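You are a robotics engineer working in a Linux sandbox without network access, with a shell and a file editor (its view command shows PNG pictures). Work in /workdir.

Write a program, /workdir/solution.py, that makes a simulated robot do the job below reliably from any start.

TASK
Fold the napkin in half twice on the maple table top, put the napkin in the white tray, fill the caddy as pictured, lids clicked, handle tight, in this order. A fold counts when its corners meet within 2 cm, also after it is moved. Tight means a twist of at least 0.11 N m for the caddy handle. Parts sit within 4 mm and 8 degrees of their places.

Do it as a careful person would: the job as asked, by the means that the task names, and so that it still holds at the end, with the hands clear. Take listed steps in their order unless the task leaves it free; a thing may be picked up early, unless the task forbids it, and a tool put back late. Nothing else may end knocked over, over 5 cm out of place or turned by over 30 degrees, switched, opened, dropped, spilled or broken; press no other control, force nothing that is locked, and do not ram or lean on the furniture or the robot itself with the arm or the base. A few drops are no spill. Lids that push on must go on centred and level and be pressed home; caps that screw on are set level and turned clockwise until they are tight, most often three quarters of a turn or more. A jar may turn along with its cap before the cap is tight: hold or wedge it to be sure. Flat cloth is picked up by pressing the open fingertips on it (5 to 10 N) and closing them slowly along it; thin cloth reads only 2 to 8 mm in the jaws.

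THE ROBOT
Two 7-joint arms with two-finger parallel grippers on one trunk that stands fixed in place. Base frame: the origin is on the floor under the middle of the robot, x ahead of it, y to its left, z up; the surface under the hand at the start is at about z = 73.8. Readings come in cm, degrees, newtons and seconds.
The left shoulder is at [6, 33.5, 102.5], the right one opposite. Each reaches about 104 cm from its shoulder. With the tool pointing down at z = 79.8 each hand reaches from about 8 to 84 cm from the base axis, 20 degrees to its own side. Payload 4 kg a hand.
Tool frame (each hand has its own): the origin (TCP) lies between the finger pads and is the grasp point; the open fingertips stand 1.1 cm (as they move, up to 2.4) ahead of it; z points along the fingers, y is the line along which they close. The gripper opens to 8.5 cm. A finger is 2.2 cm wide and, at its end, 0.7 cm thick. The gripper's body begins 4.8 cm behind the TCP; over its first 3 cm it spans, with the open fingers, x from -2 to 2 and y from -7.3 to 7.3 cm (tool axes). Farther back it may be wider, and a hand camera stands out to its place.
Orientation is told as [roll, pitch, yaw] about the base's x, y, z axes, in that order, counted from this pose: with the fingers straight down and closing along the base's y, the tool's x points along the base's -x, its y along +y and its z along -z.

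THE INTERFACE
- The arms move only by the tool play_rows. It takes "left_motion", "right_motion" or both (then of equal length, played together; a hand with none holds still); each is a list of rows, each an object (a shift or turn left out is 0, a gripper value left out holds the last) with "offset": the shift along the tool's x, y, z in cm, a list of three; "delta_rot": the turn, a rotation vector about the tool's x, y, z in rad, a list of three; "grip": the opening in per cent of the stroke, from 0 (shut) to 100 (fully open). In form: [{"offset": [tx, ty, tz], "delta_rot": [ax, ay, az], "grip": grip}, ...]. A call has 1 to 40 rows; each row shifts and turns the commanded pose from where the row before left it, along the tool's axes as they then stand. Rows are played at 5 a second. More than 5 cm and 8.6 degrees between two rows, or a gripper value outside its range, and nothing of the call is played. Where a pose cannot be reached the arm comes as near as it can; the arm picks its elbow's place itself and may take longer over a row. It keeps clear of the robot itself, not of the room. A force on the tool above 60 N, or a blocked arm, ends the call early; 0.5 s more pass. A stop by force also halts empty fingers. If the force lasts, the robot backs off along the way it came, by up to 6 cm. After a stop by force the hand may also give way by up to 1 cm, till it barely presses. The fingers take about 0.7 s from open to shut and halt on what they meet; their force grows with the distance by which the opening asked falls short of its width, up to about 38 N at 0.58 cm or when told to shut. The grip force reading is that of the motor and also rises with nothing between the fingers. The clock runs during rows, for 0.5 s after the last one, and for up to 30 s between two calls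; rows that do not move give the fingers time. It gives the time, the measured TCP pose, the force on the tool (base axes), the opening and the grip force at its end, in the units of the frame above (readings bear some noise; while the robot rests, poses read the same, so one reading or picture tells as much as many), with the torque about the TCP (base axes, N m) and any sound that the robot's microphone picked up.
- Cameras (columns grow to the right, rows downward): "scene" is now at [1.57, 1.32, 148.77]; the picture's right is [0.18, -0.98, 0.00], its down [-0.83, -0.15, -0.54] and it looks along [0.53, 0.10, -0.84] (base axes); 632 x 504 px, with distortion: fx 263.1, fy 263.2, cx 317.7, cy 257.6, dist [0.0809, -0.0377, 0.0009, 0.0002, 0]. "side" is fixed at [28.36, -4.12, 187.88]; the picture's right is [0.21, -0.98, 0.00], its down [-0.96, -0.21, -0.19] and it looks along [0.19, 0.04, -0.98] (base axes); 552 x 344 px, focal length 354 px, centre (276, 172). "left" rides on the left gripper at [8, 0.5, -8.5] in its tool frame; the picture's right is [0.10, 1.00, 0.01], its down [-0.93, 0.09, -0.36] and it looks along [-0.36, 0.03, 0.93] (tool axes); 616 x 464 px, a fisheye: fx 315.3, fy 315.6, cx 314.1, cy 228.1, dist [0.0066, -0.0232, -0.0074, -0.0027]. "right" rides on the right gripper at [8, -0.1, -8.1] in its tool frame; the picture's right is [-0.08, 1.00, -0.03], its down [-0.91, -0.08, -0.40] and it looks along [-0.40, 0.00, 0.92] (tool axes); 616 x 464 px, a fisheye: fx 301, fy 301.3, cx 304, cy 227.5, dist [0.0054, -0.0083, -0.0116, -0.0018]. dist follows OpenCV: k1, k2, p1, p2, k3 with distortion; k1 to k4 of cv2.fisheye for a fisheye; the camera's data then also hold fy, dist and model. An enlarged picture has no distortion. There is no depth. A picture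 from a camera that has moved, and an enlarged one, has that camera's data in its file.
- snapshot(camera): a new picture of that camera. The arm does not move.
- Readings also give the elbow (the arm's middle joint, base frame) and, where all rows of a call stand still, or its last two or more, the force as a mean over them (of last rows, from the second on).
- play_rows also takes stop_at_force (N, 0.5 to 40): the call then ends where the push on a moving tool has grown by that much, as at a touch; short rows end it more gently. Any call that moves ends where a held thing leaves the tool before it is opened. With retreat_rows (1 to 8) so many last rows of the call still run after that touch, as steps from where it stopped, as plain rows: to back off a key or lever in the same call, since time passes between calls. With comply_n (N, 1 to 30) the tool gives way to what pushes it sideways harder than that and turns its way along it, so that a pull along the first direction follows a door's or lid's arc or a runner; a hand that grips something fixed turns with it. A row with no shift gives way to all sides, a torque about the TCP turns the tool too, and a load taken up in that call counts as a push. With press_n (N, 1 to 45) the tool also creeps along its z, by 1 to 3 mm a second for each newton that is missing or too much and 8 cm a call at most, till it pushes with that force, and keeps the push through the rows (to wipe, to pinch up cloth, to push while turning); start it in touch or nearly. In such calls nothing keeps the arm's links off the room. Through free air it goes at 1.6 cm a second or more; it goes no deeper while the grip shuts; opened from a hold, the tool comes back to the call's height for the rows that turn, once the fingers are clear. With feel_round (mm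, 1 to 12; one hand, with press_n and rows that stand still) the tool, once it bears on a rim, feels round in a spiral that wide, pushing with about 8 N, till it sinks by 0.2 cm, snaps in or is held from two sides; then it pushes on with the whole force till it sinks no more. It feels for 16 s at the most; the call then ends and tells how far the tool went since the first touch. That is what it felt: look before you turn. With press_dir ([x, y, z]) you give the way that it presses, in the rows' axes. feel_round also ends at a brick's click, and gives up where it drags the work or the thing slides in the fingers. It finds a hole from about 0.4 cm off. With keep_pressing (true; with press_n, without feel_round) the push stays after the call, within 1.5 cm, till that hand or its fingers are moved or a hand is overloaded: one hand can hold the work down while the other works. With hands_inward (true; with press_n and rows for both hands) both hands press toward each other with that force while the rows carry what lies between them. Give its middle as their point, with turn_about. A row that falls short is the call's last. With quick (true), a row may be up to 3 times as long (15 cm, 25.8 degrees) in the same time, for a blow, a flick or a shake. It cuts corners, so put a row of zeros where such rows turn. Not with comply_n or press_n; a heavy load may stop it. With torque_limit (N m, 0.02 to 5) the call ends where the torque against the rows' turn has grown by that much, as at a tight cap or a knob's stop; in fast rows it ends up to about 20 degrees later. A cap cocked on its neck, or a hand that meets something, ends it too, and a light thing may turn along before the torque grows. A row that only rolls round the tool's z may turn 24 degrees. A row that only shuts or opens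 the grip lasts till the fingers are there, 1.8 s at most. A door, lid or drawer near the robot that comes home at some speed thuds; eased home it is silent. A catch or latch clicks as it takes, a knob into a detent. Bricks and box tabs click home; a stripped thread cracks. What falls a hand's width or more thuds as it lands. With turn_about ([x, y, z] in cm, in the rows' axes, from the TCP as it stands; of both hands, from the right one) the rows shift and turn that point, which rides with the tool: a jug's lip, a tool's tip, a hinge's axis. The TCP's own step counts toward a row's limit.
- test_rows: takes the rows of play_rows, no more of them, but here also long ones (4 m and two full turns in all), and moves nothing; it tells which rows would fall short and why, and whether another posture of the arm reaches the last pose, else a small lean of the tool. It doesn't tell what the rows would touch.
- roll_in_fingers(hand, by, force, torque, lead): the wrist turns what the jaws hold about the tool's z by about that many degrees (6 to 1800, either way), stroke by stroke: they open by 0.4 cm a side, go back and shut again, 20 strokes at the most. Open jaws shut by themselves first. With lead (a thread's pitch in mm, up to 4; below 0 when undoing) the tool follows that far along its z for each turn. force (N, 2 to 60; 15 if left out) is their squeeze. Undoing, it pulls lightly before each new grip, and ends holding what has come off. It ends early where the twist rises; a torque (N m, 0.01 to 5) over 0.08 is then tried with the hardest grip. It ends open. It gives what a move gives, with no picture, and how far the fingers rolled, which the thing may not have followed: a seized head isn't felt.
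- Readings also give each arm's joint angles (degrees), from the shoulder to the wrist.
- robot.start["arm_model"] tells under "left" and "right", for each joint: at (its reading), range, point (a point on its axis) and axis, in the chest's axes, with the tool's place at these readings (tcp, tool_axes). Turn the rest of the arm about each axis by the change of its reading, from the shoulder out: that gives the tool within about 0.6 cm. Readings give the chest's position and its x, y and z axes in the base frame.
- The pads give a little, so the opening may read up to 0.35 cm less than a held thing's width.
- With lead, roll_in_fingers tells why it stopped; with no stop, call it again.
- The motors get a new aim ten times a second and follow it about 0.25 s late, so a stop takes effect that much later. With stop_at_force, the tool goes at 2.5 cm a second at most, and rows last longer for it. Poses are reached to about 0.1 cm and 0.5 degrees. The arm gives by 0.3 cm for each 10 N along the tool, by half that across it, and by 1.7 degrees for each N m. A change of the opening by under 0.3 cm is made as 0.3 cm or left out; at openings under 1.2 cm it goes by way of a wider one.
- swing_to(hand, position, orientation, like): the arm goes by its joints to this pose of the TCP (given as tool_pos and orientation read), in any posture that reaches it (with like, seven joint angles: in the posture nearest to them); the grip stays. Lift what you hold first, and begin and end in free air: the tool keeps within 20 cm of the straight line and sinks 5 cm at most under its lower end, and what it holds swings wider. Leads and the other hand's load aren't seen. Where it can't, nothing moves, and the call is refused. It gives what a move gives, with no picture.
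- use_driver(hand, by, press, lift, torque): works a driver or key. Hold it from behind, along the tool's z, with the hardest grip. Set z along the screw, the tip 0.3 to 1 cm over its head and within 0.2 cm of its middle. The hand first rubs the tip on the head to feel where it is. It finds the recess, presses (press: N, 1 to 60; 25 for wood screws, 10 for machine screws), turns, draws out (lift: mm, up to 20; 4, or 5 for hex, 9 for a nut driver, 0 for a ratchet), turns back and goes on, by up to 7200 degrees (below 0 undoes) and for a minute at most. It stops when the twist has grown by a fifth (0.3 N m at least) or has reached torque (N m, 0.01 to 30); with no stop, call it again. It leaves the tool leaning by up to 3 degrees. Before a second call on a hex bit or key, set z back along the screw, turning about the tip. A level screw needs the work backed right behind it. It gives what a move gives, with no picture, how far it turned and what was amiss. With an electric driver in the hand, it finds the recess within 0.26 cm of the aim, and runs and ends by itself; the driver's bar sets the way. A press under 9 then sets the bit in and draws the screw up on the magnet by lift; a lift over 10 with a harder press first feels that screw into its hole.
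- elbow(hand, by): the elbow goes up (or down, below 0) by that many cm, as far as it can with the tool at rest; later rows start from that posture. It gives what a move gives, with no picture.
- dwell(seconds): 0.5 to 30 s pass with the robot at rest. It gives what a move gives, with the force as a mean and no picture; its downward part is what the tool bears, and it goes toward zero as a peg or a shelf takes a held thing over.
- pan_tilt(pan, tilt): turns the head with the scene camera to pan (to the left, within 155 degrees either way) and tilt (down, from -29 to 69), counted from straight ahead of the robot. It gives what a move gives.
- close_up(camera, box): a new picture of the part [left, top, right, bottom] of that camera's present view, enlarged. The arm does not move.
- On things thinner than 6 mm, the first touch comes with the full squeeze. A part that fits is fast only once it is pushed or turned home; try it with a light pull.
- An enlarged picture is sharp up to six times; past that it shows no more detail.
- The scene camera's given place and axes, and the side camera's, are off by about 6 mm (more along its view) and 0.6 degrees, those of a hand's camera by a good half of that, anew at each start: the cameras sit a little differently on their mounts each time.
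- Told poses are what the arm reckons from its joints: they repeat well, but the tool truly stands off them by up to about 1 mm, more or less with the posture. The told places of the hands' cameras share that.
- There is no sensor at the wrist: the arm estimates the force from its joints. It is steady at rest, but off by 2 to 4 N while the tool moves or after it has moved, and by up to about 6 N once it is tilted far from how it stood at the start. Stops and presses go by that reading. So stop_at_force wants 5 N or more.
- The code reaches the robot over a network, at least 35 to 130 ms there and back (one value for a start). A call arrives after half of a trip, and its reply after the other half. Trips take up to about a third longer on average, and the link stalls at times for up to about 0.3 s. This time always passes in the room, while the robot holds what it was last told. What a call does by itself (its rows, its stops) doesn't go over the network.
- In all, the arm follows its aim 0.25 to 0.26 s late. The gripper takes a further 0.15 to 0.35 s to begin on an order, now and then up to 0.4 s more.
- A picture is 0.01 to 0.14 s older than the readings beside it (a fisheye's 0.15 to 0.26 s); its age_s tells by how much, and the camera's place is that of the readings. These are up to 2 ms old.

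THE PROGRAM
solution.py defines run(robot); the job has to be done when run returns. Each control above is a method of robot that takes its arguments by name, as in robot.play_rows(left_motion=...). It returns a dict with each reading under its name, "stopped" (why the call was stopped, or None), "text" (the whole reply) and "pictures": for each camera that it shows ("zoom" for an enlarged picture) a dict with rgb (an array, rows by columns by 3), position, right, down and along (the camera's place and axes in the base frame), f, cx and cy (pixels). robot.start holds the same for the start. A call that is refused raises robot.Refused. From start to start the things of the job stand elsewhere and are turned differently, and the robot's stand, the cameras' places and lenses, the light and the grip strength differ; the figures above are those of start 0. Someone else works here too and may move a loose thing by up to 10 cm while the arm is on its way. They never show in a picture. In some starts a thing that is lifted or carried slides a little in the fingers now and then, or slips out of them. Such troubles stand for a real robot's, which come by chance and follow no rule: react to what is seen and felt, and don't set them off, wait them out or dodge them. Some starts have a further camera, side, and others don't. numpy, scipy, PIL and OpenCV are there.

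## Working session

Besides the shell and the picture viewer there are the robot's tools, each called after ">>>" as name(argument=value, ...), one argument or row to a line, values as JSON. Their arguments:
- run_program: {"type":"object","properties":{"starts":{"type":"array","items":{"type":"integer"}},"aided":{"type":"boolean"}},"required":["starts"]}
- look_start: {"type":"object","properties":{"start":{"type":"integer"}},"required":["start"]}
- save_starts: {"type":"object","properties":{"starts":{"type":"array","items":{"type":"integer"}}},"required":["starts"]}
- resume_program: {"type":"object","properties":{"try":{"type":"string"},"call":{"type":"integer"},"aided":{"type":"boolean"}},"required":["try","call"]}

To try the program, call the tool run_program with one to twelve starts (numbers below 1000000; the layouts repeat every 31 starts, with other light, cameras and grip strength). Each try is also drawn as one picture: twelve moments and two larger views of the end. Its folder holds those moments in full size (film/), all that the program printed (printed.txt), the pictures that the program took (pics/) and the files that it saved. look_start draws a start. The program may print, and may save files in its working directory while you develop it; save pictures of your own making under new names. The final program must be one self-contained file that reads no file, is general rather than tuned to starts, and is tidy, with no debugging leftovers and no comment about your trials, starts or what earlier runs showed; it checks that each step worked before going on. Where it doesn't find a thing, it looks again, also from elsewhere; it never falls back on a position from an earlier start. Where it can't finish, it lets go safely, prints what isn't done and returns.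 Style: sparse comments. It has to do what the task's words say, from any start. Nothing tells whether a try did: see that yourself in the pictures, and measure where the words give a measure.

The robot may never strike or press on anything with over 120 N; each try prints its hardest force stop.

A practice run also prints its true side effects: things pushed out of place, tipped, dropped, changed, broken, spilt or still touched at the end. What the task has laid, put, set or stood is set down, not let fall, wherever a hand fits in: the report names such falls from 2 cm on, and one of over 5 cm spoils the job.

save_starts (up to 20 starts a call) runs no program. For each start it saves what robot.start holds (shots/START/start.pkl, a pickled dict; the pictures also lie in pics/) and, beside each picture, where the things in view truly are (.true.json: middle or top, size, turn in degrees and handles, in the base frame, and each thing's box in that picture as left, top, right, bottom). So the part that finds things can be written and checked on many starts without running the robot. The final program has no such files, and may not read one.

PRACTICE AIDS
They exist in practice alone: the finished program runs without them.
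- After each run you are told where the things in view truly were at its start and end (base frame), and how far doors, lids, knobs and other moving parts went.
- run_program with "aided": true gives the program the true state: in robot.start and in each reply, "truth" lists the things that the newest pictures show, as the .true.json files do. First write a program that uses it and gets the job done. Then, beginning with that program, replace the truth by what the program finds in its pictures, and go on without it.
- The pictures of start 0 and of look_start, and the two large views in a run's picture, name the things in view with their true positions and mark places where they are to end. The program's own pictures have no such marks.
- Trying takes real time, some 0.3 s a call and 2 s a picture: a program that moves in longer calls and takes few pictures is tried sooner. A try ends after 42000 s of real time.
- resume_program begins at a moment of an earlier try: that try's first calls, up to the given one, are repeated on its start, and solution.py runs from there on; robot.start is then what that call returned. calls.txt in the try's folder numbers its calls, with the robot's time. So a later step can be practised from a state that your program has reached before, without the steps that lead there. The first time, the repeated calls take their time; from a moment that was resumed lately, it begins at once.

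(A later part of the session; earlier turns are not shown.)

```bash
cd /workdir && wc src/*.py && sed -n 1,420p src/i_napkin.py
```

```text
   180    763   6387 src/a_geom.py
   198   1074   9419 src/b_robot.py
   163    950   8065 src/c_sight.py
   256   1623  13024 src/d_find.py
   367   2344  20170 src/e_site.py
   279   1609  14641 src/f_parts.py
   201    911   9117 src/g_caddy.py
   135    910   7795 src/h_cloth.py
   911   5913  51301 src/i_napkin.py
    29    100   1039 src/j_main.py
  2719  16197 140958 total


TRAIL, FREE_LENGTH, WHOLE_HEM, FOLD_DEPTH = 13., 26.75, 30.6, 11.75
BACK_ARCH = [(19.6, 8.5), (14.6, 10.7), (11.6, 10.7), (8.6, 9.3), (5.1, 6.5), (0.6, 2.8), (0.6, 0.6)]
SCOOP_GAP, STRIP_WIDTH, TRAIL_TURN = 6., 15.7, 85.
RUB = [(0, 0, 1.8), (0, -0.8, 3.3), (1.2, -0.8, 4), (-0.4, -0.2, 4), (1.2, 0, 4), (-0.4, 0.5, 4), (1.2, 0.6, 4), (0, 0.7, 4)]
ARCH = [(0.02, 4), (0.08, 7.3), (0.17, 10), (0.29, 11.8), (0.42, 12.5), (0.55, 12), (0.68, 9), (0.8, 5.8), (0.91, 3), (1, 1.4)]

Pinch = collections.namedtuple('Pinch', 'xy closing gap force anchored')
Hold = collections.namedtuple('Hold', 'worth pinch inward side', defaults=[0])
Takeup = collections.namedtuple('Takeup', 'cost pinches stances')
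Track = collections.namedtuple('Track', 'cost poses lag')
Station = collections.namedtuple('Station', 'xy height yaw span pitch tilt')


class Missed(Trouble):
    """A pinch came up empty."""


class Slipped(Trouble):
    """A hand lost the cloth."""


def crowding(arms, options, gaps, apart=15):
    """A cost for each pairing of the two arms' stances, for hands or forearms that come too near each other."""
    hands, forearms = [], []
    for arm, stances, gap in zip(arms, options, gaps):
        hands.append(np.array([pos + hand_balls(gap)[:, :3] @ R.T for _, pos, R in stances]))
        forearms.append(np.array([np.linspace(arm.shoulder, pos - WRIST * R[:, 2], 16) for _, pos, R in stances]))
    hands, forearms = (np.linalg.norm(a[:, None, :, None] - b[None, :, None], axis=-1) for a, b in (hands, forearms))
    radii = hand_balls(0)[:, 3]
    return 30 * np.maximum(0, 3 - (hands - radii - radii[:, None]).min((2, 3))) + 12 * np.maximum(0, apart - forearms.min((2, 3)))


def holds_cloth(arm):
    return 0.08 <= arm.gap < 2.5


def closing_rows(arm, pinch):
    """Rows that close the fingers slowly; an anchored pinch leaves the finger on its closing side in place."""
    count = max(1, int(arm.gap / 0.5))
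    step = arm.axes.T @ at(way(pinch.closing), 0) * pinch.anchored * arm.gap / 2 / count
    gaps = np.linspace(min(arm.gap, STROKE), 0, count + 1)[1:]
    rows = [{'grip': 100 * gap / STROKE, 'offset': (step * bool(i) + [0.01 * (-1) ** i, 0, 0]).tolist()}
            for i, gap in enumerate([*gaps, 0.])]
    return [{}, *rows, {'grip': 0}]


def extend(tracks, goals, speed):
    """Add equally many poses to each arm's track, up to its goal."""
    count = max(len(arm.path(*goal, tracks[arm][-1], speed)) for arm, goal in goals.items())
    for arm, goal in goals.items():
        tracks[arm] += arm.path(*goal, tracks[arm][-1], rows=count)


class Draper:
    """Pinches the cloth with one hand or both, carries it and lays it down.

    A station gives the point between the hands, the way they face, their distance, their forward lean
    and how much higher the left one is.
    """

    def __init__(self, site):
        self.site, self.bot = site, site.bot
        self.held, self.steady, self.blocked_at = {}, [], []
        self.station = None

    def pinch_stances(self, arm, pinch, spins, goal):
        site = self.site
        yaws, leans = tilted([pinch.closing + 90, pinch.closing - 90], range(-50, 51, 5))
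        points = at(pinch.xy, site.table.z) + np.outer(1.1 * np.abs(tool(yaws, leans)[:, 2, 0]), UP)
        stances = []
        for cost, pos, R in site.stances(arm, points, tip_reach(pinch.gap), yaws, leans, pinch.gap, ['napkin']):
            roll = np.abs(arm.roll_of(pos, R) + spins - wrap(arm.bearing(goal) - arm.bearing(pos, R))).max()
            stances.append(Stance(cost + 3 * max(0, roll - 135) + 2 * max(0, norm(goal - arm.shoulder[:2]) - 55), pos, R))
        return stances

    def plan(self, pinches, goal, spin=0.):
        """The best stances for these hands' pinches. Two hands are to end side by side at the goal, one turned by spin."""
        arms, turns = self.bot.arms, np.array([0, TRAIL_TURN])
        if all(arm in pinches or arm in self.held for arm in arms):
            left, right = (pinches[arm].xy if arm in pinches else arm.tip[:2] for arm in arms)
            spin, turns = wrap(self.site.table.yaw + 90 - heading(left - right)), np.zeros(1)
        options = [self.pinch_stances(arm, pinches[arm], spin - arm.side * turns, goal) if arm in pinches
                   else [Stance(0, arm.pos, arm.axes)] for arm in arms]
        costs = np.add.outer(*([stance.cost for stance in stances] for stances in options))
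        costs += crowding(arms, options, [pinches.get(arm, arm).gap for arm in arms])
        best = np.unravel_index(costs.argmin(), costs.shape)
        return Takeup(costs.min() + 2 * max(0, abs(spin) - 95) * (len(pinches) + len(self.held) - 1), pinches,
                      {arm: stances[i] for arm, stances, i in zip(arms, options, best) if arm in pinches})

    def pleat(self, plan):
        """Press the fingertips on the cloth and close them slowly."""
        site = self.site
        for arm, (_, pos, R) in plan.stances.items():
            aside = 3 * arm.side * site.table.leftward * (len(plan.stances) - 1)
            site.travel(arm, arm.within_reach(pos + at(aside, 9), R), R, plan.pinches[arm].gap)
        for height in (6, 0.5):
            self.bot.move_both({arm: (pos + height * UP, R) for arm, (_, pos, R) in plan.stances.items()}, speed=1.5)
        force = max(pinch.force for pinch in plan.pinches.values())
        for _ in range(5):
            if not self.bot.play({arm: closing_rows(arm, pinch) for arm, pinch in plan.pinches.items()}, press_n=force):
                break

    def pinch(self, plan, facing=None):
        self.pleat(plan)
        self.hold(plan, facing)

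    def hold(self, plan, facing=None):
        log('pinched', round(plan.cost), [(arm.name, self.site.table.local(p.xy).round(1).tolist(), arm.gap) for arm, p in plan.pinches.items()])  # DEV
        if not all(holds_cloth(arm) for arm in plan.stances):
            self.let_go(plan.stances)
            raise Missed('the fingers did not catch the napkin')
        self.steady = list(self.held)
        self.take_station([*self.held, *plan.stances], facing)
        self.held.update({arm: turn(UP, -self.station.yaw) @ arm.axes for arm in plan.stances})

    def take_station(self, arms, facing):
        tips = np.array([arm.tip for arm in self.bot.arms if arm in arms]) - self.site.table.z * UP
        middle, across = tips.mean(0), tips[0] - tips[-1]
        yaw = heading(across) - 90 if len(tips) == 2 else facing
        self.station = Station(middle[:2], middle[2], yaw, norm(across[:2]), 0., across[2])

    def check_hold(self):
        empty = [arm for arm in self.held if not holds_cloth(arm)]
        if empty:
            log('slipped', [arm.name for arm in empty])  # DEV
            self.let_go(empty)
            raise Slipped('the napkin slipped out of the fingers')

    def pose(self, arm, station):
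        site = self.site
        xy = station.xy + arm.side * station.span / 2 * way(station.yaw + 90)
        posts = site.posts(['napkin'])
        below = posts[np.linalg.norm(posts[:, :2] - xy, axis=1) < posts[:, 2] + 1.8, 3]
        height = max([station.height + arm.side * station.tilt / 2, *below + 1.2])
        pitches = np.arange(-60, 62, 2)
        yaw = site.table.yaw if arm in self.steady else station.yaw
        poses = [yaw_and_lean(turn(UP, yaw) @ turn([0, -1, 0], pitch) @ self.held[arm]) for pitch in pitches]
        stances = site.stances(arm, at(xy, site.level(height)), tip_reach(0), *map(np.array, zip(*poses)), 0, ['napkin'])
        return stances[np.argmin([s.cost for s in stances] + 1.5 * np.abs(pitches - station.pitch))][1:]

    def carry(self, *changes, speed=2.5):
        """Pass through stations, each given by what differs from the one before."""
        poses = {arm: [(arm.pos, arm.axes)] for arm in self.held}
        for change in changes:
            start, end = self.station, self.station._replace(**change)
            end = end._replace(yaw=start.yaw + wrap(end.yaw - start.yaw))
            legs = int(abs(end.yaw - start.yaw) / 15) + 1
            for share in np.arange(1, legs + 1) / legs:
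                self.station = Station(*(a + share * (b - a) for a, b in zip(start, end)))
                extend(poses, {arm: self.pose(arm, self.station) for arm in self.held}, speed)
        self.follow(poses)

    def follow(self, tracks):
        """Cloth that settles in the fingers can stop a move; it then goes on from where it is."""
        for _ in range(4):
            stopped = self.bot.play({arm: arm.rows(track[1:]) for arm, track in tracks.items()})
            self.check_hold()
            if not stopped or 'blocked' in stopped:
                break
            done = np.argmin(sum(np.array([norm(pos - arm.pos) for pos, _ in track]) for arm, track in tracks.items()))
            rest, tracks = tracks, {arm: [(arm.pos, arm.axes)] for arm in tracks}
            extend(tracks, {arm: track[done] for arm, track in rest.items()}, 2)
            tracks = {arm: track + rest[arm][done + 1:] for arm, track in tracks.items()}
        log('carried', [(arm.name, round(norm(arm.pos - t[-1][0]), 1), round(angle_between(arm.axes, t[-1][1]))) for arm, t in tracks.items()]) if any(norm(arm.pos - t[-1][0]) > 1.5 for arm, t in tracks.items()) else 0  # DEV
        if any(norm(arm.pos - track[-1][0]) > 5 for arm, track in tracks.items()):
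            self.take_station(self.held, self.station.yaw)
            raise Trouble('the arms cannot carry the napkin that way')

    def stretch(self, most):
        """Draw the left hand away until the resting right hand feels the cloth pull."""
        left, right = self.bot.arms
        apart, rest = unit(left.tip - right.tip), right.force
        for _ in range(10):
            pull, left_over = (right.force - rest) @ apart, most - norm(left.tip - right.tip)
            if pull > 0.6 or left_over < 0.2:
                break
            if left_over > 3:
                left.shift(apart * left_over, speed=0.3, stop_at_force=5)
            else:
                left.shift(apart * 0.3)
        log('stretched %.1f -> %.1f pull %.1f' % (self.station.span, norm(left.tip - right.tip), pull), _)  # DEV
        if pull > 2:
            left.shift(apart * (1 - pull) / 12)
        self.station = self.station._replace(xy=(left.tip + right.tip)[:2] / 2, span=norm((left.tip - right.tip)[:2]))

    def hang(self, side, length, depth=-5):
        """Lift the cloth and let it hang down before the table's front edge.

        A single hand turns the face that it has pinched toward the robot, so that this face comes to lie uppermost again.
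        """
        table, start = self.site.table, self.station
        yaw = table.yaw - TRAIL_TURN * sum(arm.side for arm in self.held)
        low = max(start.height, 4 + abs(start.tilt) / 2)
        swung = bool(self.steady) * 0.6 * wrap(table.yaw - start.yaw)
        self.carry(dict(height=low, span=max(0, start.span - 0.3)), speed=1)
        apart = np.hypot(start.span, start.tilt)
        span = min(NAPKIN, max(self.station.span, min(24, apart - 1), apart - 4))
        self.carry(dict(height=max(low, length / 2), yaw=start.yaw + swung, tilt=0.7 * start.tilt, pitch=0),
                   dict(height=length, yaw=yaw, xy=table.spot(12, side), tilt=0, span=span),
                   dict(height=length + 1, xy=table.spot(depth, side)))

    def drag_in(self, side, depth, height=4.5):
        """Draw the hanging cloth over the table's edge, which keeps its end from folding under."""
        table = self.site.table
        self.carry(dict(xy=table.spot(-5, side), height=height + 0.5))
        self.carry(dict(xy=table.spot(0, side), height=height, pitch=-10),
                   dict(xy=table.spot(6, side), height=height + 1, pitch=-25),
                   dict(xy=table.spot(depth, side), height=height, pitch=-30), speed=1.5)

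    def drop_hem(self):
        """Open the outer fingers only, so that the hem falls over the table's edge and cannot tuck under."""
        bot, inward, gaps = self.bot, at(self.site.table.inward, 0), np.linspace(1, 4, 4)
        self.held = {}
        bot.play({arm: arm.rows([(arm.pos - inward * gap / 2, arm.axes) for gap in gaps], gaps) for arm in bot.arms})
        bot.move_both({arm: (arm.within_reach(arm.pos + 8 * UP, arm.axes), None) for arm in bot.arms}, speed=2)

    def let_go(self, arms, ahead=0.):
        arms = list(arms)
        self.held = {arm: axes for arm, axes in self.held.items() if arm not in arms}
        self.bot.play({arm: [{'grip': min(100, 35 + 12 * arm.gap)}, {}] for arm in arms})
        for step, speed in ((at(ahead * way(self.station.yaw if ahead else 0), 2), 1), (8 * UP, 2.5)):
            self.bot.move_both({arm: (arm.within_reach(arm.pos + step, arm.axes), None) for arm in arms}, speed=speed)
        self.site.park(*arms)
        if self.held:
            self.take_station(self.held, self.station.yaw)
        self.steady = []

    def lay_down(self, ahead=2.5):
        self.carry(dict(height=1.5), speed=1.5)
        self.let_go(self.held, ahead)

    def slide(self, middle, spread, stops):
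        """Press the open fingertips on the folded cloth and slide it through these places and turns."""
        site, options = self.site, []
        yaws, leans = tilted([spread + 90, spread - 90], range(-30, 31, 5))
        for arm in self.bot.arms:
            legs = [site.stances(arm, at(xy, site.level(0.9)), tip_reach(SCOOP_GAP), yaws + spin,
                                 leans @ turn(UP, -spin)[:2, :2], SCOOP_GAP, ['napkin']) for xy, spin in [(middle, 0), *stops]]
            for stances in zip(*legs):
                rolls = [arm.roll_of(pos, R) for _, pos, R in stances]
                options.append((sum(stance.cost for stance in stances) + 300 * (np.abs(np.diff(rolls)).max() > 180), arm, stances))
        cost, arm, ((_, pos, R), *stances) = min(options, key=lambda option: option[0])
        log('slide', arm.name, round(cost))  # DEV
        site.travel(arm, arm.within_reach(pos + 5 * UP, R), R, SCOOP_GAP)
        arm.move(pos, R, speed=1)
        tracks = {arm: [(pos, R)]}
        for stance in stances:
            extend(tracks, {arm: stance[1:]}, 0.8)
        arm.play([{}] * 7 + arm.rows(tracks[arm]) + [{}] * 2, press_n=5)
        arm.move(arm.within_reach(arm.pos + 6 * UP, arm.axes), speed=1.5)


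class Overhang:
    """Corners of the folded napkin that hang over the table's edge, where a hand can take them all by their faces.

    Places on the cloth are told from these corners: along the hem that runs by the table's edge, and across it.
    """

    def __init__(self, draper, arm, corner, facing):
        self.draper, self.site, self.bot = draper, draper.site, draper.bot
        self.arm, self.corner, self.yaw = arm, corner, facing - 90 * arm.side
        self.frame = np.array([way(self.yaw), way(facing)])

    def stance(self):
        """The pose that has the lower finger beneath the corners."""
        arm, table = self.arm, self.site.table
        start = self.corner + self.BITE * self.frame[0]
        spot = start - self.frame[1] * (table.local(start)[0] + 1.8) / (self.frame[1] @ table.inward)
        splay, lean, roll = np.array(list(itertools.product(range(5, 31, 5), range(50, 76, 5), range(-20, 31, 10)))).T
        headings = table.yaw + arm.side * (splay - 90)
        yaws, leans = headings - arm.side * (90 + roll), (way(headings) * lean).T
        points = at(spot, table.z - 3.1) + arm.side * SCOOP_GAP / 2 * tool(yaws, leans)[..., 1]
        stances = self.site.stances(arm, points, tip_reach(SCOOP_GAP), yaws, leans, SCOOP_GAP, ['napkin'], way(headings).T * 58)
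        starts = np.array([self.run_up(pos, R) for _, pos, R in stances])
        room = self.site.clearance(starts, tool(yaws, leans), SCOOP_GAP, ['napkin'])
        crouch = np.array([[CROUCH - arm.stretch(p + 4 * UP, R) for p in (pos, start)] for (_, pos, R), start in zip(stances, starts)])
        costs = [stance.cost for stance in stances] + np.maximum(0, crouch) @ (80, 30)
        costs += 0.3 * (splay + np.abs(roll)) + 80 * np.maximum(0, 0.5 - room) + 20 * np.maximum(0, STAND_FRONT + 7 - starts[:, 0])
        return stances[costs.argmin()]._replace(cost=costs.min())

    @staticmethod
    def run_up(pos, R):
        return pos - at(6 * unit(R[:2, 2]), 0)

    def footprint(self):
        return self.corner + list(itertools.product(np.linspace(0, self.LENGTH, 17), range(0, 17, 2))) @ self.frame

    def cost(self):
        cramp = max(0, 2.5 - self.site.room_at(self.footprint(), ['napkin']).min())
        return self.stance().cost + 25 * cramp + 15 * sum(max(0, 5 - norm(self.corner - xy)) for xy in self.draper.blocked_at)

    def claims(self):
        """The room that the hand and the cloth need here, as balls."""
        (_, pos, R), hand = self.stance(), hand_balls(SCOOP_GAP)
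        return np.vstack([np.c_[origin + hand[:, :3] @ R.T, hand[:, 3] + 1] for origin in (pos, self.run_up(pos, R))]
                         + [(*xy, self.site.table.z, 2.) for xy in self.footprint()])

    def reach_beneath(self, pos, R):
        arm, site, before = self.arm, self.site, self.run_up(pos, R)
        poses = site.route(arm, before + 4.5 * UP, R, SCOOP_GAP)
        arm.play(arm.rows(poses[:len(poses) // 2 + 1], SCOOP_GAP))
        arm.raise_elbow()
        site.travel(arm, before + 4.5 * UP, R, SCOOP_GAP)
        arm.move(before, R, speed=2, settle=2)
        if all(arm.move(pos, R, speed=1, stop_at_force=force) for force in (10, 15, 20)) or norm(arm.pos - pos) > 0.8:
            arm.move(before, R, speed=1)
            arm.move(before + 4.5 * UP, R)
            raise Trouble('the hand met something on its way beneath the corners')

    def take(self):
        """Lift the corners on the lower finger, which only slips beneath them while it rubs along the hem, and close."""
        arm, site = self.arm, self.site
        _, pos, R = self.stance()
        try:
            self.reach_beneath(pos, R)
        except Trouble:
            self.draper.blocked_at.append(self.corner)
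            raise
        track = {arm: [(pos, R)]}
        for ahead, inward, up in RUB:
            extend(track, {arm: (pos + at(ahead * self.frame[0] + inward * site.table.inward, up), R)}, 0.6)
        arm.play(arm.rows(track[arm]))
        corners(site, 'beneath')  # DEV
        gaps = np.linspace(SCOOP_GAP, 0, 9)
        poses = [(arm.pos - R @ [0, arm.side * (SCOOP_GAP - gap) / 2, tip_reach(gap) - tip_reach(SCOOP_GAP)], R) for gap in gaps]
        arm.play(arm.rows(poses, [*gaps[1:], 0]) + [{'grip': 0}])
        corners(site, 'taken %.1f,%.1f,%.1f:' % (*site.table.local(arm.tip), arm.tip[2] - site.table.z)); keep(self.bot.zoom('scene', arm.tip, 9))  # DEV
        if not holds_cloth(arm):
            self.release([arm])
            raise Missed('the fingers did not catch the overhanging corners')

    def release(self, arms):
        """Draw the fingers off the cloth's end, which then falls forward."""
        self.draper.held = {}
        self.bot.play({arm: [{'grip': min(100, 15 + 12 * arm.gap)}] for arm in arms})
        tracks = {arm: arm.path(arm.within_reach(arm.pos - 4 * arm.axes[:, 2], arm.axes), rows=6) for arm in arms}
        self.bot.play({arm: arm.rows(track, np.linspace(2, 4.5, 6)) for arm, track in tracks.items()})
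        self.bot.move_both({arm: (arm.within_reach(arm.pos + 6 * UP, arm.axes), None) for arm in arms})


class Turner(Overhang):
    """Turns the overhanging end of the once folded napkin over onto the other end."""

    LENGTH, SKEW, OVERHANG, BITE = NAPKIN, 9., 2.9, 2.3

    def side_hems(self):
        """Where the side hems pass while the first fold is made."""
        return self.corner + list(itertools.product((0, NAPKIN), range(0, 31, 2))) @ np.array([self.frame[0], self.site.table.inward])

    def cost(self):
        ends = {self.arm: (NAPKIN - 3, 1), self.arm.other: (NAPKIN - 4, STRIP_WIDTH)}
        far = sum(max(0, norm(self.corner + end @ self.frame - arm.shoulder[:2]) - 66) for arm, end in ends.items())
        tight = max(0, 2 - self.site.room_at(self.side_hems(), ['napkin', 'tray', 'caddy']).min())
        pinch, goal = self.crease_hold()
        hold = min(stance.cost for stance in self.draper.pinch_stances(self.arm.other, pinch, np.zeros(1), goal))
        return super().cost() + hold + 2 * far + 40 * tight

    def claims(self):
        return np.vstack([super().claims()] + [(*xy, self.site.table.z, 2.) for xy in self.side_hems()])

    def crease_hold(self):
        pinch = Pinch(self.corner + (1.75, STRIP_WIDTH - 0.8) @ self.frame, self.yaw, 4.7, 10, True)
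        return pinch, pinch.xy + 26 * self.frame[0]

    def carry(self, goals):
        """Move both hands' fingertips over an arch to their goals, leaning back more and more."""
        site, arms = self.site, self.bot.arms
        tracks = {arm: [(arm.pos, arm.axes)] for arm in arms}
        tweaks = np.array(list(itertools.product(range(-15, 16, 5), repeat=2)))
        for share, height in ARCH:
            options, costs = [], []
            for arm in arms:
                yaw, lean = yaw_and_lean(arm.axes)
                tip = at(arm.tip[:2] + share * (goals[arm] - arm.tip[:2]), site.level(height))
                yaws = np.full(len(tweaks), yaw + min(1, 2 * share) * wrap(self.yaw + 90 - yaw, 180))
                lean = lean + share * ((-25, 15 * (arm is self.arm)) @ self.frame - lean)
                leans = yaw_and_lean(tracks[arm][-1][1])[1] + tweaks
                options.append(site.stances(arm, tip, tip_reach(0), yaws, leans, 3 * share, ['napkin'], lean))
                costs.append([stance.cost for stance in options[-1]])
            costs = np.add.outer(*costs) + crowding(arms, options, (0, 0), 0)
            best = np.unravel_index(costs.argmin(), costs.shape)
            extend(tracks, {arm: stances[i][1:] for arm, stances, i in zip(arms, options, best)}, 1.8)
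        log('arc', round(costs.min()), [(self.frame @ yaw_and_lean(t[-1][1])[1]).round().tolist() for t in tracks.values()])  # DEV
        self.draper.follow(tracks)

    def drawn(self, target):
        """Where the far corner has got to while this end was taken up."""
        before = (self.site.cloth.spots @ self.frame[0]).max()
        self.site.look_at_cloth(self.corner + (NAPKIN / 2, 8) @ self.frame)
        pull = before - (self.site.cloth.spots @ self.frame[0]).max()
        log('pull %.1f' % pull); snapshot(self.site)  # DEV
        return target - self.frame[0] * (pull if -1 < pull < 2.5 else 0.8)

    def turn_over(self, target):
        arm, other = self.arm, self.arm.other
        self.take()
        bites = {arm: (-3.4, (arm.tip[:2] - self.corner) @ self.frame[1] - 0.1), other: (-3.3, STRIP_WIDTH - 0.8)}
        arm.shift(at(0.8 * self.frame[1], 0.2))
        try:
            pinch, goal = self.crease_hold()
            self.draper.pleat(self.draper.plan({other: pinch}, goal))
            target = self.drawn(target)
            self.draper.held = dict.fromkeys(self.bot.arms, TOOL_DOWN)
            self.draper.check_hold()
            self.carry({hand: target + bite @ self.frame for hand, bite in bites.items()})
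            corners(self.site, 'over')  # DEV
        finally:
            self.release([hand for hand in self.bot.arms if hand.gap < 2.5])


class Tower(Overhang):
    """Tows the twice folded napkin by its four corners over the rim into the tray.

    It follows like a trailer whose axle lies a little behind its middle.
    """

    LENGTH, SKEW, OVERHANG, BITE = NAPKIN / 2, 25., 3.7, 2.8
    MIDDLE, AXLE = 11.3, 16.
```

```bash
cd /workdir && sed -n 420,800p src/i_napkin.py
```

```text
    MIDDLE, AXLE = 11.3, 16.

    def bends(self, first, last, way_in):
        """The corners' places and headings along two arcs of these radii and the line that joins them, or None."""
        facing = self.yaw - 135
        hubs = self.corner - spun((self.AXLE, first), facing), self.site.tray.xy - spun((self.AXLE - self.MIDDLE, last), way_in)
        slant = (last - first) / norm(hubs[1] - hubs[0])
        if abs(slant) > 1:
            return None
        straight = facing - (facing - heading(hubs[1] - hubs[0]) - np.degrees(np.arcsin(slant))) % 360
        yaws = np.linspace(facing, straight, 9), np.linspace(straight, straight - (straight - way_in) % np.copysign(360, last), 9)
        arcs = [hub + spun((self.AXLE, radius), arc).T for hub, radius, arc in zip(hubs, (first, last), yaws)]
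        spots = np.vstack(arcs)
        walked = np.r_[0, np.cumsum(np.linalg.norm(np.diff(spots, axis=0), axis=1))]
        steps = np.linspace(0, walked[-1], int(walked[-1] / 2))
        return np.array([np.interp(steps, walked, values) for values in (*spots.T, np.hstack(yaws))]).T

    def outlines(self, poses):
        """Points round the napkin at each pose; the first four lie on its leading edges."""
        offsets = self.MIDDLE * np.array([(-1, 1), (-1, -1), (-0.6, 0.6), (-0.6, -0.6), (-1.5, 0.5), (-1.5, -0.5), (-2, 0), (0, 0)])
        return np.stack([poses[:, :2] + spun(offset, poses[:, 2]).T for offset in offsets], 1)

    def snags(self, poses):
        """A cost for edges that would tuck under: they may meet nothing but the tray, and that only after the corners."""
        site, outlines = self.site, self.outlines(poses)
        outside = np.cumsum(site.in_tray(poses[:, :2], -0.5)) == 0
        room = min(site.room_at(outlines, ['napkin', 'tray']).min(), site.room_at(outlines[outside, :4], ['napkin']).min(initial=9))
        overhang = -site.table.local(outlines)[..., 0].min()
        return 40 * max(0, 1.5 - room) + 4 * max(0, 4 - room) + 8 * max(0, overhang - 4)

    def landing(self, grip, pose):
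        """The cost of holding the corners at a pose, and how far the hand then best lags behind their turn."""
        (yaw, lean), options = yaw_and_lean(grip), []
        tip = at(pose[:2] - 3 * way(pose[2]), self.site.level(1.8))
        for lag in range(0, 91, 30):
            spin = pose[2] - self.yaw + 135 + lag
            leans = np.outer(np.arange(-35, 46, 10), way(heading(lean) + spin))
            stance = self.site.stance(self.arm, tip, tip_reach(0), np.full(len(leans), yaw + spin), leans, 3., ['napkin'], leans[-1])
            options.append((stance.cost + 0.5 * lag, lag))
        return min(options)

    def track(self):
        tracks, grip = [], self.stance().axes
        for way_in in self.site.tray.yaw + np.arange(45, 360, 90):
            strain, lag = self.landing(grip, at(self.site.tray.xy + self.MIDDLE * way(way_in), way_in))
            for first, last in itertools.product((1, 4, 8), (-22, -14, 14, 22)):
                poses = self.bends(first, last, way_in)
                if poses is not None:
                    effort = 1.5 * len(poses) + 0.2 * np.abs(np.diff(poses[:, 2])).sum() + 10 / first + 200 / abs(last)
                    tracks.append(Track(strain + effort + self.snags(poses), poses, lag))
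        return min(tracks, key=lambda track: track.cost)

    def cost(self):
        return super().cost() + self.track.cost

    def claims(self):
        return np.vstack([super().claims()] + [(*xy, self.site.table.z, 2.) for xy in np.vstack(self.outlines(self.track.poses))])

    def tow(self):
        arm, draper, (_, poses, lag) = self.arm, self.draper, self.track
        self.take()
        yaw, lean = yaw_and_lean(arm.axes)
        draper.take_station([arm], heading(-lean))
        draper.station = draper.station._replace(pitch=-norm(lean))
        draper.held, draper.steady = {arm: tool(yaw - draper.station.yaw)}, []
        spins = poses[:, 2] - poses[0, 2]
        spots = poses[:, :2] + spun(arm.tip[:2] - self.corner, spins).T
        raised = np.minimum(1, np.cumsum(self.site.in_tray(spots, 7.)) / 2)
        yaws = draper.station.yaw + spins + lag * np.cumsum(raised) / raised.sum()
        stations = [dict(xy=xy, yaw=yaw, height=1.3 + 2.7 * up, pitch=15 * up - 60) for xy, yaw, up in zip(spots, yaws, raised)]
        log('track', round(_), lag, self.site.table.local(spots[[0, len(spots) // 2, -1]]).round().tolist(), spins[[len(spots) // 2, -1]].round())  # DEV
        try:
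            draper.carry(*stations[:-2], stations[-1] | dict(height=1.8), speed=1.2)
        finally:
            self.release([arm])


class Folder:
    """Spreads the napkin, folds it twice and lays it in the tray."""

    def __init__(self, picker):
        self.picker, self.site, self.draper = picker, picker.site, Draper(picker.site)
        self.hidden = self.site.cloth.spots[::40]
        self.misses, self.merits, self.hems_taken = [], dict.fromkeys(self.site.bot.arms, 0), 0
        self.folds, self.place, self.corners_toward = 0, None, 0.
        self.claims = self.claim_room()

    def lane(self):
        """How far from the table's end the spread napkin best fits between the caddy and the tray."""
        site, table = self.site, self.site.table
        posts = site.posts(['napkin', *site.parts])
        depth, side = table.local(posts).T
        middles = np.arange(table.local(site.caddy.xy)[1], table.local(site.tray.xy)[1], 0.5)
        overlap = np.maximum(0, NAPKIN / 2 + 2.5 + posts[:, 2] - np.abs(side - middles[:, None]))
        weights = np.interp(depth, [14, 19, 32, 38], [7, 1, 0.6, 0])
        return middles[np.argmin((overlap * weights).max(1) - 0.001 * middles)]

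    def intrusion(self, name, spots, claims):
        """How far a part at each of these spots reaches into the lane or into claimed room."""
        kind, (depth, side) = KINDS[name[0]], self.site.table.local(spots).T
        aside = np.linalg.norm(np.array(spots)[:, None, :2] - claims[:, :2], axis=2) - kind.radius
        apart = np.hypot(np.maximum(0, aside), np.maximum(0, claims[:, 2] - self.site.level(kind.height)))
        return np.maximum((claims[:, 3] - apart).max(1), np.minimum(side - self.lane() + NAPKIN / 2 + 4, 40 - depth))

    def strays(self, claims):
        """The parts that lie in the way."""
        return [name for name, part in self.site.parts.items() if self.intrusion(name, part_posts(name, part), claims).max() > 0]

    def claim_room(self):
        """The room for taking up overhanging corners, where that is easy and few parts have to make way."""
        cleared = copy.copy(self.site)
        cleared.parts = {}
        return np.vstack([self.place_for(kind, Draper(cleared), lambda place: 12 * len(self.strays(place.claims()))).claims()
                          for kind in (Turner, Tower)])

    def put_aside(self, name):
        def wanted(spots):
            margin = 2.5 if name[0] == 'shaker' else 1
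            return -20 * np.maximum(0, self.intrusion(name, spots, self.claims) + margin) - 0.05 * self.site.table.local(spots)[:, 1]

        self.picker.move(name, *self.picker.free_spot(name, wanted))

    def effort(self, name):
        """How hard a part is to grip; a low one with cloth close round it may be half covered."""
        part, cloth = self.site.parts[name], self.site.cloth
        around = np.sum(np.linalg.norm(cloth.spots - part.xy, axis=1) < 3.5) * cloth.cell ** 2
        return min(grip.cost for grip in self.picker.grips(name, part)) + 15 * around * (name[0] != 'shaker')

    def clear_lane(self):
        """Move the parts aside that can be gripped; true when none is left in the way or hidden."""
        for _ in range(12):
            costs = {name: self.effort(name) for name in self.strays(self.claims)}
            log('strays', {title(n): round(c) for n, c in costs.items()}) if costs else 0  # DEV
            if not costs or min(costs.values()) > 70:
                break
            try:
                self.picker.persist(self.put_aside, min(costs, key=costs.get), tries=2)
            except Trouble:
                self.picker.recover()
                return False
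        log('parts', len(self.site.parts), len(self.hidden)) if len(self.site.parts) < 9 else 0  # DEV
        return not self.strays(self.claims) and (len(self.site.parts) == 2 * len(WELLS) + 1 or len(self.hidden) < 8)

    def is_free(self, spots):
        site = self.site
        by_rim = site.in_tray(spots, 0.) & ~site.in_tray(spots, -5.)
        return (site.room_at(spots, ['napkin']) > 0.8) & ~by_rim & (site.table.local(spots)[:, 0] > 2.4)

    def tips(self):
        """Pinches across the cloth's outermost points, the thinnest being worth the most."""
        cloth, tips = self.site.cloth, []
        spots = cloth.footprint()[::5]
        free = spots[self.is_free(spots)]
        for end in free[np.unique(np.argmax(free @ way(np.arange(0, 360, 15)), axis=0))] if len(free) else []:
            xy = free[np.linalg.norm(free - end, axis=1) < 5.5].mean(0)
            area = 5 * cloth.cell ** 2 * np.sum(np.linalg.norm(spots - end, axis=1) < 6)
            if all(norm(xy - other.pinch.xy) > 1 for other in tips):
                tips.append(Hold(35 - area, Pinch(xy, heading(end - xy) + 90, 5.4, 14, False), heading(xy - end)))
        return tips

    def hem_holds(self):
        border = self.site.cloth.border
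        plainness = ndimage.minimum_filter1d(border.plainness, 3, mode='wrap')
        return [Hold(30 * plain - 5, Pinch(xy + 0.85 * way(yaw + 90), yaw, 5.6, 14, False), yaw + 90)
                for xy, yaw, plain in zip(border.xy, border.yaw, plainness) if plain > 0.55]

    def corner_hold(self, corner, edge):
        """A pinch on one of a corner's hems, far enough from the corner to leave that uncreased."""
        border, toward = self.site.cloth.border, corner.yaw + 90 * edge
        xy = corner.xy + 3.6 * way(toward) + 0.85 * way(corner.yaw + 90 * (1 - edge))
        plainness = border.plainness[np.linalg.norm(border.xy - xy - 0.5 * way(toward), axis=1).argmin()]
        return Hold(20 + 60 * plainness, Pinch(xy, toward, 4.7, 14, True), corner.yaw + 45, 2 * edge - 1)

    def ply_holds(self):
        """Light pinches well inside the cloth, which take its upper ply alone and so undo a fold."""
        spots = self.site.cloth.inner_spots()
        return [Hold(150 if self.folds else -100, Pinch(spots[np.argmax(spots @ way(yaw))], yaw + 45, 4.5, 7, False), yaw + 180)
                for yaw in self.site.table.yaw + np.array([135, -135])]

    def holds(self, arm):
        """Where a hand pinches next: best at a corner next to the one that is held, else at the cloth's trailing end.

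        The cloth only hangs flat if each hand has the hem that is to be its side hem.
        """
        site, holds = self.site, self.tips() + self.hem_holds() + self.ply_holds()
        holder = arm.other if arm.other in self.draper.held else None
        for corner, edge in itertools.product(site.cloth.corners, (0, 1)):
            hold = self.corner_hold(corner, edge)
            gain = 20 if hold.side == arm.side else -40
            if holder and hold.side == arm.side:
                gain += np.interp(norm(holder.tip - at(corner.xy, site.table.z)), [16, 24, 30], [0, 40, 70])
            holds.append(hold._replace(worth=hold.worth + gain))
        spots = np.array([hold.pinch.xy for hold in holds])
        flaws = sum(60 * (np.linalg.norm(spots - miss, axis=1) < 2.5) for miss in self.misses) + 400 * ~self.is_free(spots)
        if holder:
            apart = np.linalg.norm(spots - holder.tip[:2], axis=1)
            too_near = (apart < 15) | ((holder.tip[:2] - spots) @ site.table.inward < 0)
            flaws = flaws + 2.5 * site.table.local(spots)[:, 0] + np.abs(apart - 27) + 500 * too_near
        return sorted((hold._replace(worth=hold.worth - flaw) for hold, flaw in zip(holds, flaws)), key=lambda hold: -hold.worth)

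    def plan(self, left, right):
        return self.draper.plan(dict(zip(self.site.bot.arms, (left, right))), self.site.table.spot(8, self.lane()))

    def take_corner(self):
        """Pinch the napkin with a free hand; false if it offers no hold."""
        site, draper, goal = self.site, self.draper, self.site.table.spot(8, self.lane())
        holder, self.misses = next(iter(draper.held), None), []
        for harder in (0, 3, 3, 4):
            options = []
            for arm, hold in [(arm, hold) for arm in site.bot.arms if arm is not holder for hold in self.holds(arm)]:
                if all(-hold.worth < option[0] for option in options):
                    spin = wrap(site.table.yaw + 180 - hold.inward) + 90 * arm.side
                    plan = draper.plan({arm: hold.pinch._replace(force=hold.pinch.force + harder)}, goal, spin)
                    options.append((plan.cost - hold.worth, arm, plan, hold))
            cost, arm, plan, hold = min(options, key=lambda option: option[0], default=[np.inf] * 4)
            if cost > 250:
                break
            log('take', round(cost), plan.pinches[arm][2:], 'proper' * (hold.side == arm.side))  # DEV
            if holder and not self.misses:
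                draper.carry(dict(xy=draper.station.xy + 2.5 * unit(plan.pinches[arm].xy - draper.station.xy)))
            try:
                draper.pinch(plan, hold.inward + 90 * arm.side)
                self.merits[arm] = 50 * (hold.side == arm.side)
                return True
            except Missed:
                self.misses.append(plan.pinches[arm].xy)
                self.glance() if holder else self.look()
        return False

    def take_hem(self):
        """Pinch two neighbouring corners at once, where they lie free."""
        if self.site.cloth.near_corners():
            first, second = self.site.cloth.near_corners()
            pinches = [self.corner_hold(first, 1).pinch, self.corner_hold(second, 0).pinch]
            plan = min(self.plan(*pinches), self.plan(*pinches[::-1]), key=lambda plan: plan.cost)
            if plan.cost < 120 and self.is_free(np.array([pinch.xy for pinch in pinches])).all():
                with contextlib.suppress(Missed):
                    self.draper.pinch(plan)
        return bool(self.draper.held)

    def draw_in(self, side, depth, height):
        """Pull the napkin along the lane until all of it, or a corner for the free hand, is on the table."""
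        table, held = self.site.table, self.draper.held
        for _ in range(7):
            self.glance()
            tail = table.local(self.site.cloth.spots)[:, 0].min()
            if tail > 0.8 or len(held) == 1 and self.holds(next(iter(held)).other)[0].worth > 80:
                break
            depth += (2 if len(held) == 2 else 3.5) - tail
            depth, height = min(depth, 31), height + max(0, depth - 31) / 0.7
            self.draper.carry(dict(xy=table.spot(depth, side), height=height), speed=1.5)

    def trail(self, first, last):
        """Let the napkin hang from one hand and draw it over the table's edge along the lane."""
        table, lane = self.site.table, self.lane()
        channel = table.spot(0, lane + first)[0] - STAND_FRONT
        self.draper.hang(lane + first, 44, -np.clip(channel - 2, 4, 8))
        self.draper.carry(dict(height=34), dict(xy=table.spot(4, lane + first), height=24),
                          dict(xy=table.spot(14, lane + (first + last) / 2), height=14),
                          dict(xy=table.spot(30, lane + last), height=9, pitch=-10))
        self.draw_in(lane + last, 30, 9)

    def drape(self, widest, depth):
        """Let the napkin hang taut between both hands and lay it out along the lane, unless it is bunched up."""
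        draper, lane = self.draper, self.lane()
        draper.hang(lane - 14 + np.clip(draper.station.span, 20, 28) / 2, 33, 8)
        draper.stretch(widest)
        if draper.station.span < 21:
            draper.let_go([min(draper.held, key=self.merits.get)])
            return
        excess = max(0, draper.station.span - NAPKIN)
        depth, height = depth - 0.3 * excess, 4.5 + 0.8 * excess
        draper.carry(dict(xy=self.site.table.spot(-5, lane)))
        draper.drag_in(lane, depth, height)
        self.draw_in(lane, depth, height)

    def shift_aside(self):
        """Lay the napkin out lengthwise, off the parts that it hides or crowds."""
        site, table, lane = self.site, self.site.table, self.lane()
        avoid = np.vstack([self.hidden] + [site.parts[name].xy for name in self.strays(self.claims)] * 100)

        def covers(sides):
            start, end = table.spot(4, lane + sides[0]), table.spot(33, lane + sides[1])
            return np.sum(np.abs((avoid - start) @ perp(unit(end - start))) < 9)

        if self.take_corner():
            self.trail(*min(itertools.product((0, -9, 9), (11, 0, -10)), key=covers))
            self.draper.lay_down()

    def open_hem(self):
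        """The near corners of the draped napkin; none if an edge is turned over, which shortens the hem."""
        cloth = self.site.cloth
        pair = cloth.near_corners() if len(self.draper.held) == 2 and cloth.area > 0.6 * NAPKIN ** 2 else ()
        return pair if pair and norm(pair[0].xy - pair[1].xy) > WHOLE_HEM else ()

    def free_one_hand(self):
        """Keep the better hold, or the one that leaves the other hand a good one."""
        draper = self.draper
        weaker = min(draper.held, key=lambda arm: self.holds(arm.other)[0].worth + self.merits[arm])
        if draper.station.span > NAPKIN:
            draper.carry(dict(span=NAPKIN + 2, height=draper.station.height - 0.4 * (draper.station.span - NAPKIN)))
        draper.let_go([weaker])

    def hand_over(self):
        """Pass the napkin from hand to hand while it lies doubled; once it lies singly, that would only twist it."""
        draper = self.draper
        for _ in range(4):
            if len(draper.held) == 2:
                self.free_one_hand()
            if not self.take_corner():
                break
            self.folds = 0
            if len(draper.held) == 2:
                with contextlib.suppress(Slipped):
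                    self.drape(41, 25)
            if len(draper.held) == 1:
                self.trail(*next(iter(draper.held)).side * np.array([-4, 7]))
            if not draper.held or self.site.cloth.area > 0.56 * NAPKIN ** 2 and draper.station.span < 34:
                break
            self.merits = {arm: merit - 8 for arm, merit in self.merits.items()}

    def free_length(self):
        """How much cloth lies between the hands and the near hem; None unless both hold it squarely by their corners."""
        table, station = self.site.table, self.draper.station
        lengths = np.array([(station.xy - corner.xy) @ table.inward for corner in self.open_hem()])
        log('lengths', lengths, 'span %.1f' % station.span, 'side', np.array([(c.xy - station.xy) @ table.leftward for c in self.open_hem()]))  # DEV
        return lengths.mean() if station.span > WHOLE_HEM and np.abs(lengths - FREE_LENGTH).max() < 0.9 else None

    def place_for(self, kind, draper, surcharge=lambda place: 0):
        """Where along the table's edge a hand best takes overhanging corners; only the left one can tow to the tray."""
        table, lane, bot = self.site.table, self.lane(), self.site.bot
        choices = itertools.product(bot.arms, range(6, 29, 2)) if kind is Turner else itertools.product([bot.left], range(-16, 29, 2))
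        places = [kind(draper, arm, table.spot(-kind.OVERHANG, lane + arm.side * side), table.yaw + arm.side * kind.SKEW)
                  for arm, side in choices]
        costs = [place.cost() + surcharge(place) + 0.3 * abs(table.local(place.corner)[1] - lane) for place in places]
        log('place', kind.__name__, places[np.argmin(costs)].arm.name, round(table.local(places[np.argmin(costs)].corner)[1]), round(min(costs)))  # DEV
        return places[np.argmin(costs)]

    def packet(self):
        """The folded napkin, if its corners meet. Plies that do not meet make it too large or break its checks."""
        packet = self.site.cloth.packet(self.site.table.yaw)
        excess = np.array([packet.length - NAPKIN / max(1, self.folds), packet.depth - NAPKIN / 2])
        if self.folds == 2 and self.site.in_tray(self.site.cloth.spots.mean(0), -4.):
            is_neat = np.abs(excess).max() < 3 and packet.area > 0.2 * NAPKIN ** 2
        else:
            is_neat = (-1.2 < excess.min() and excess.max() < 1.7 and packet.flatness > 0.5
                       and packet.area > 0.92 * packet.length * packet.depth and (self.folds == 2 or excess[1] < 1.2))
        return packet if self.folds and is_neat else None

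    def turn_back(self, side, depth):
        """Draw the napkin in this far and carry its hem back to the table's edge; gives how far in the fold then lies."""
        draper, table = self.draper, self.site.table
        draper.hang(side, 33)
        draper.drag_in(side, depth)
        self.glance()
        corners(self.site, 'half')  # DEV
        depths, sides = table.local(self.site.cloth.spots).T
        sides = np.clip(sides[np.abs(depths - 3) < 2] - side, -17, 17)
        side += np.clip((sides.min(initial=0) + sides.max(initial=0)) / 2, -1, 1)
        draper.carry(*(dict(xy=table.spot(inward, side), height=height, pitch=-10) for inward, height in BACK_ARCH), speed=1.5)
        self.glance()
        corners(self.site, 'down')  # DEV
        depths, sides = table.local(self.site.cloth.spots).T
        log('fold at', np.array([depths[np.abs(sides - side - k) < 1].max(initial=0) for k in range(-10, 11, 5)]))  # DEV
        return np.median([depths[np.abs(sides - side - offset) < 1].max(initial=0) for offset in range(-10, 11, 5)])

    def fold_once(self, length):
        """Fold the napkin so that both hems hang over the table's edge alike, and try again while they would not."""
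        table, depth = self.site.table, length - 3
        self.place = self.place_for(Turner, self.draper)
        side = table.local(self.place.corner + NAPKIN / 2 * self.place.frame[0])[1]
        for _ in range(3):
            amiss = self.turn_back(side, depth) - FOLD_DEPTH
            if abs(amiss) < 0.6:
                break
            depth -= np.clip(1.5 * amiss, -1.5, 1.5)
        self.draper.drop_hem()
        self.folds = 1
        corners(self.site, 'opened')  # DEV
        self.slide_strip(np.array([table.spot(-5.3, side + end * NAPKIN / 2) for end in (1, -1)]))
```

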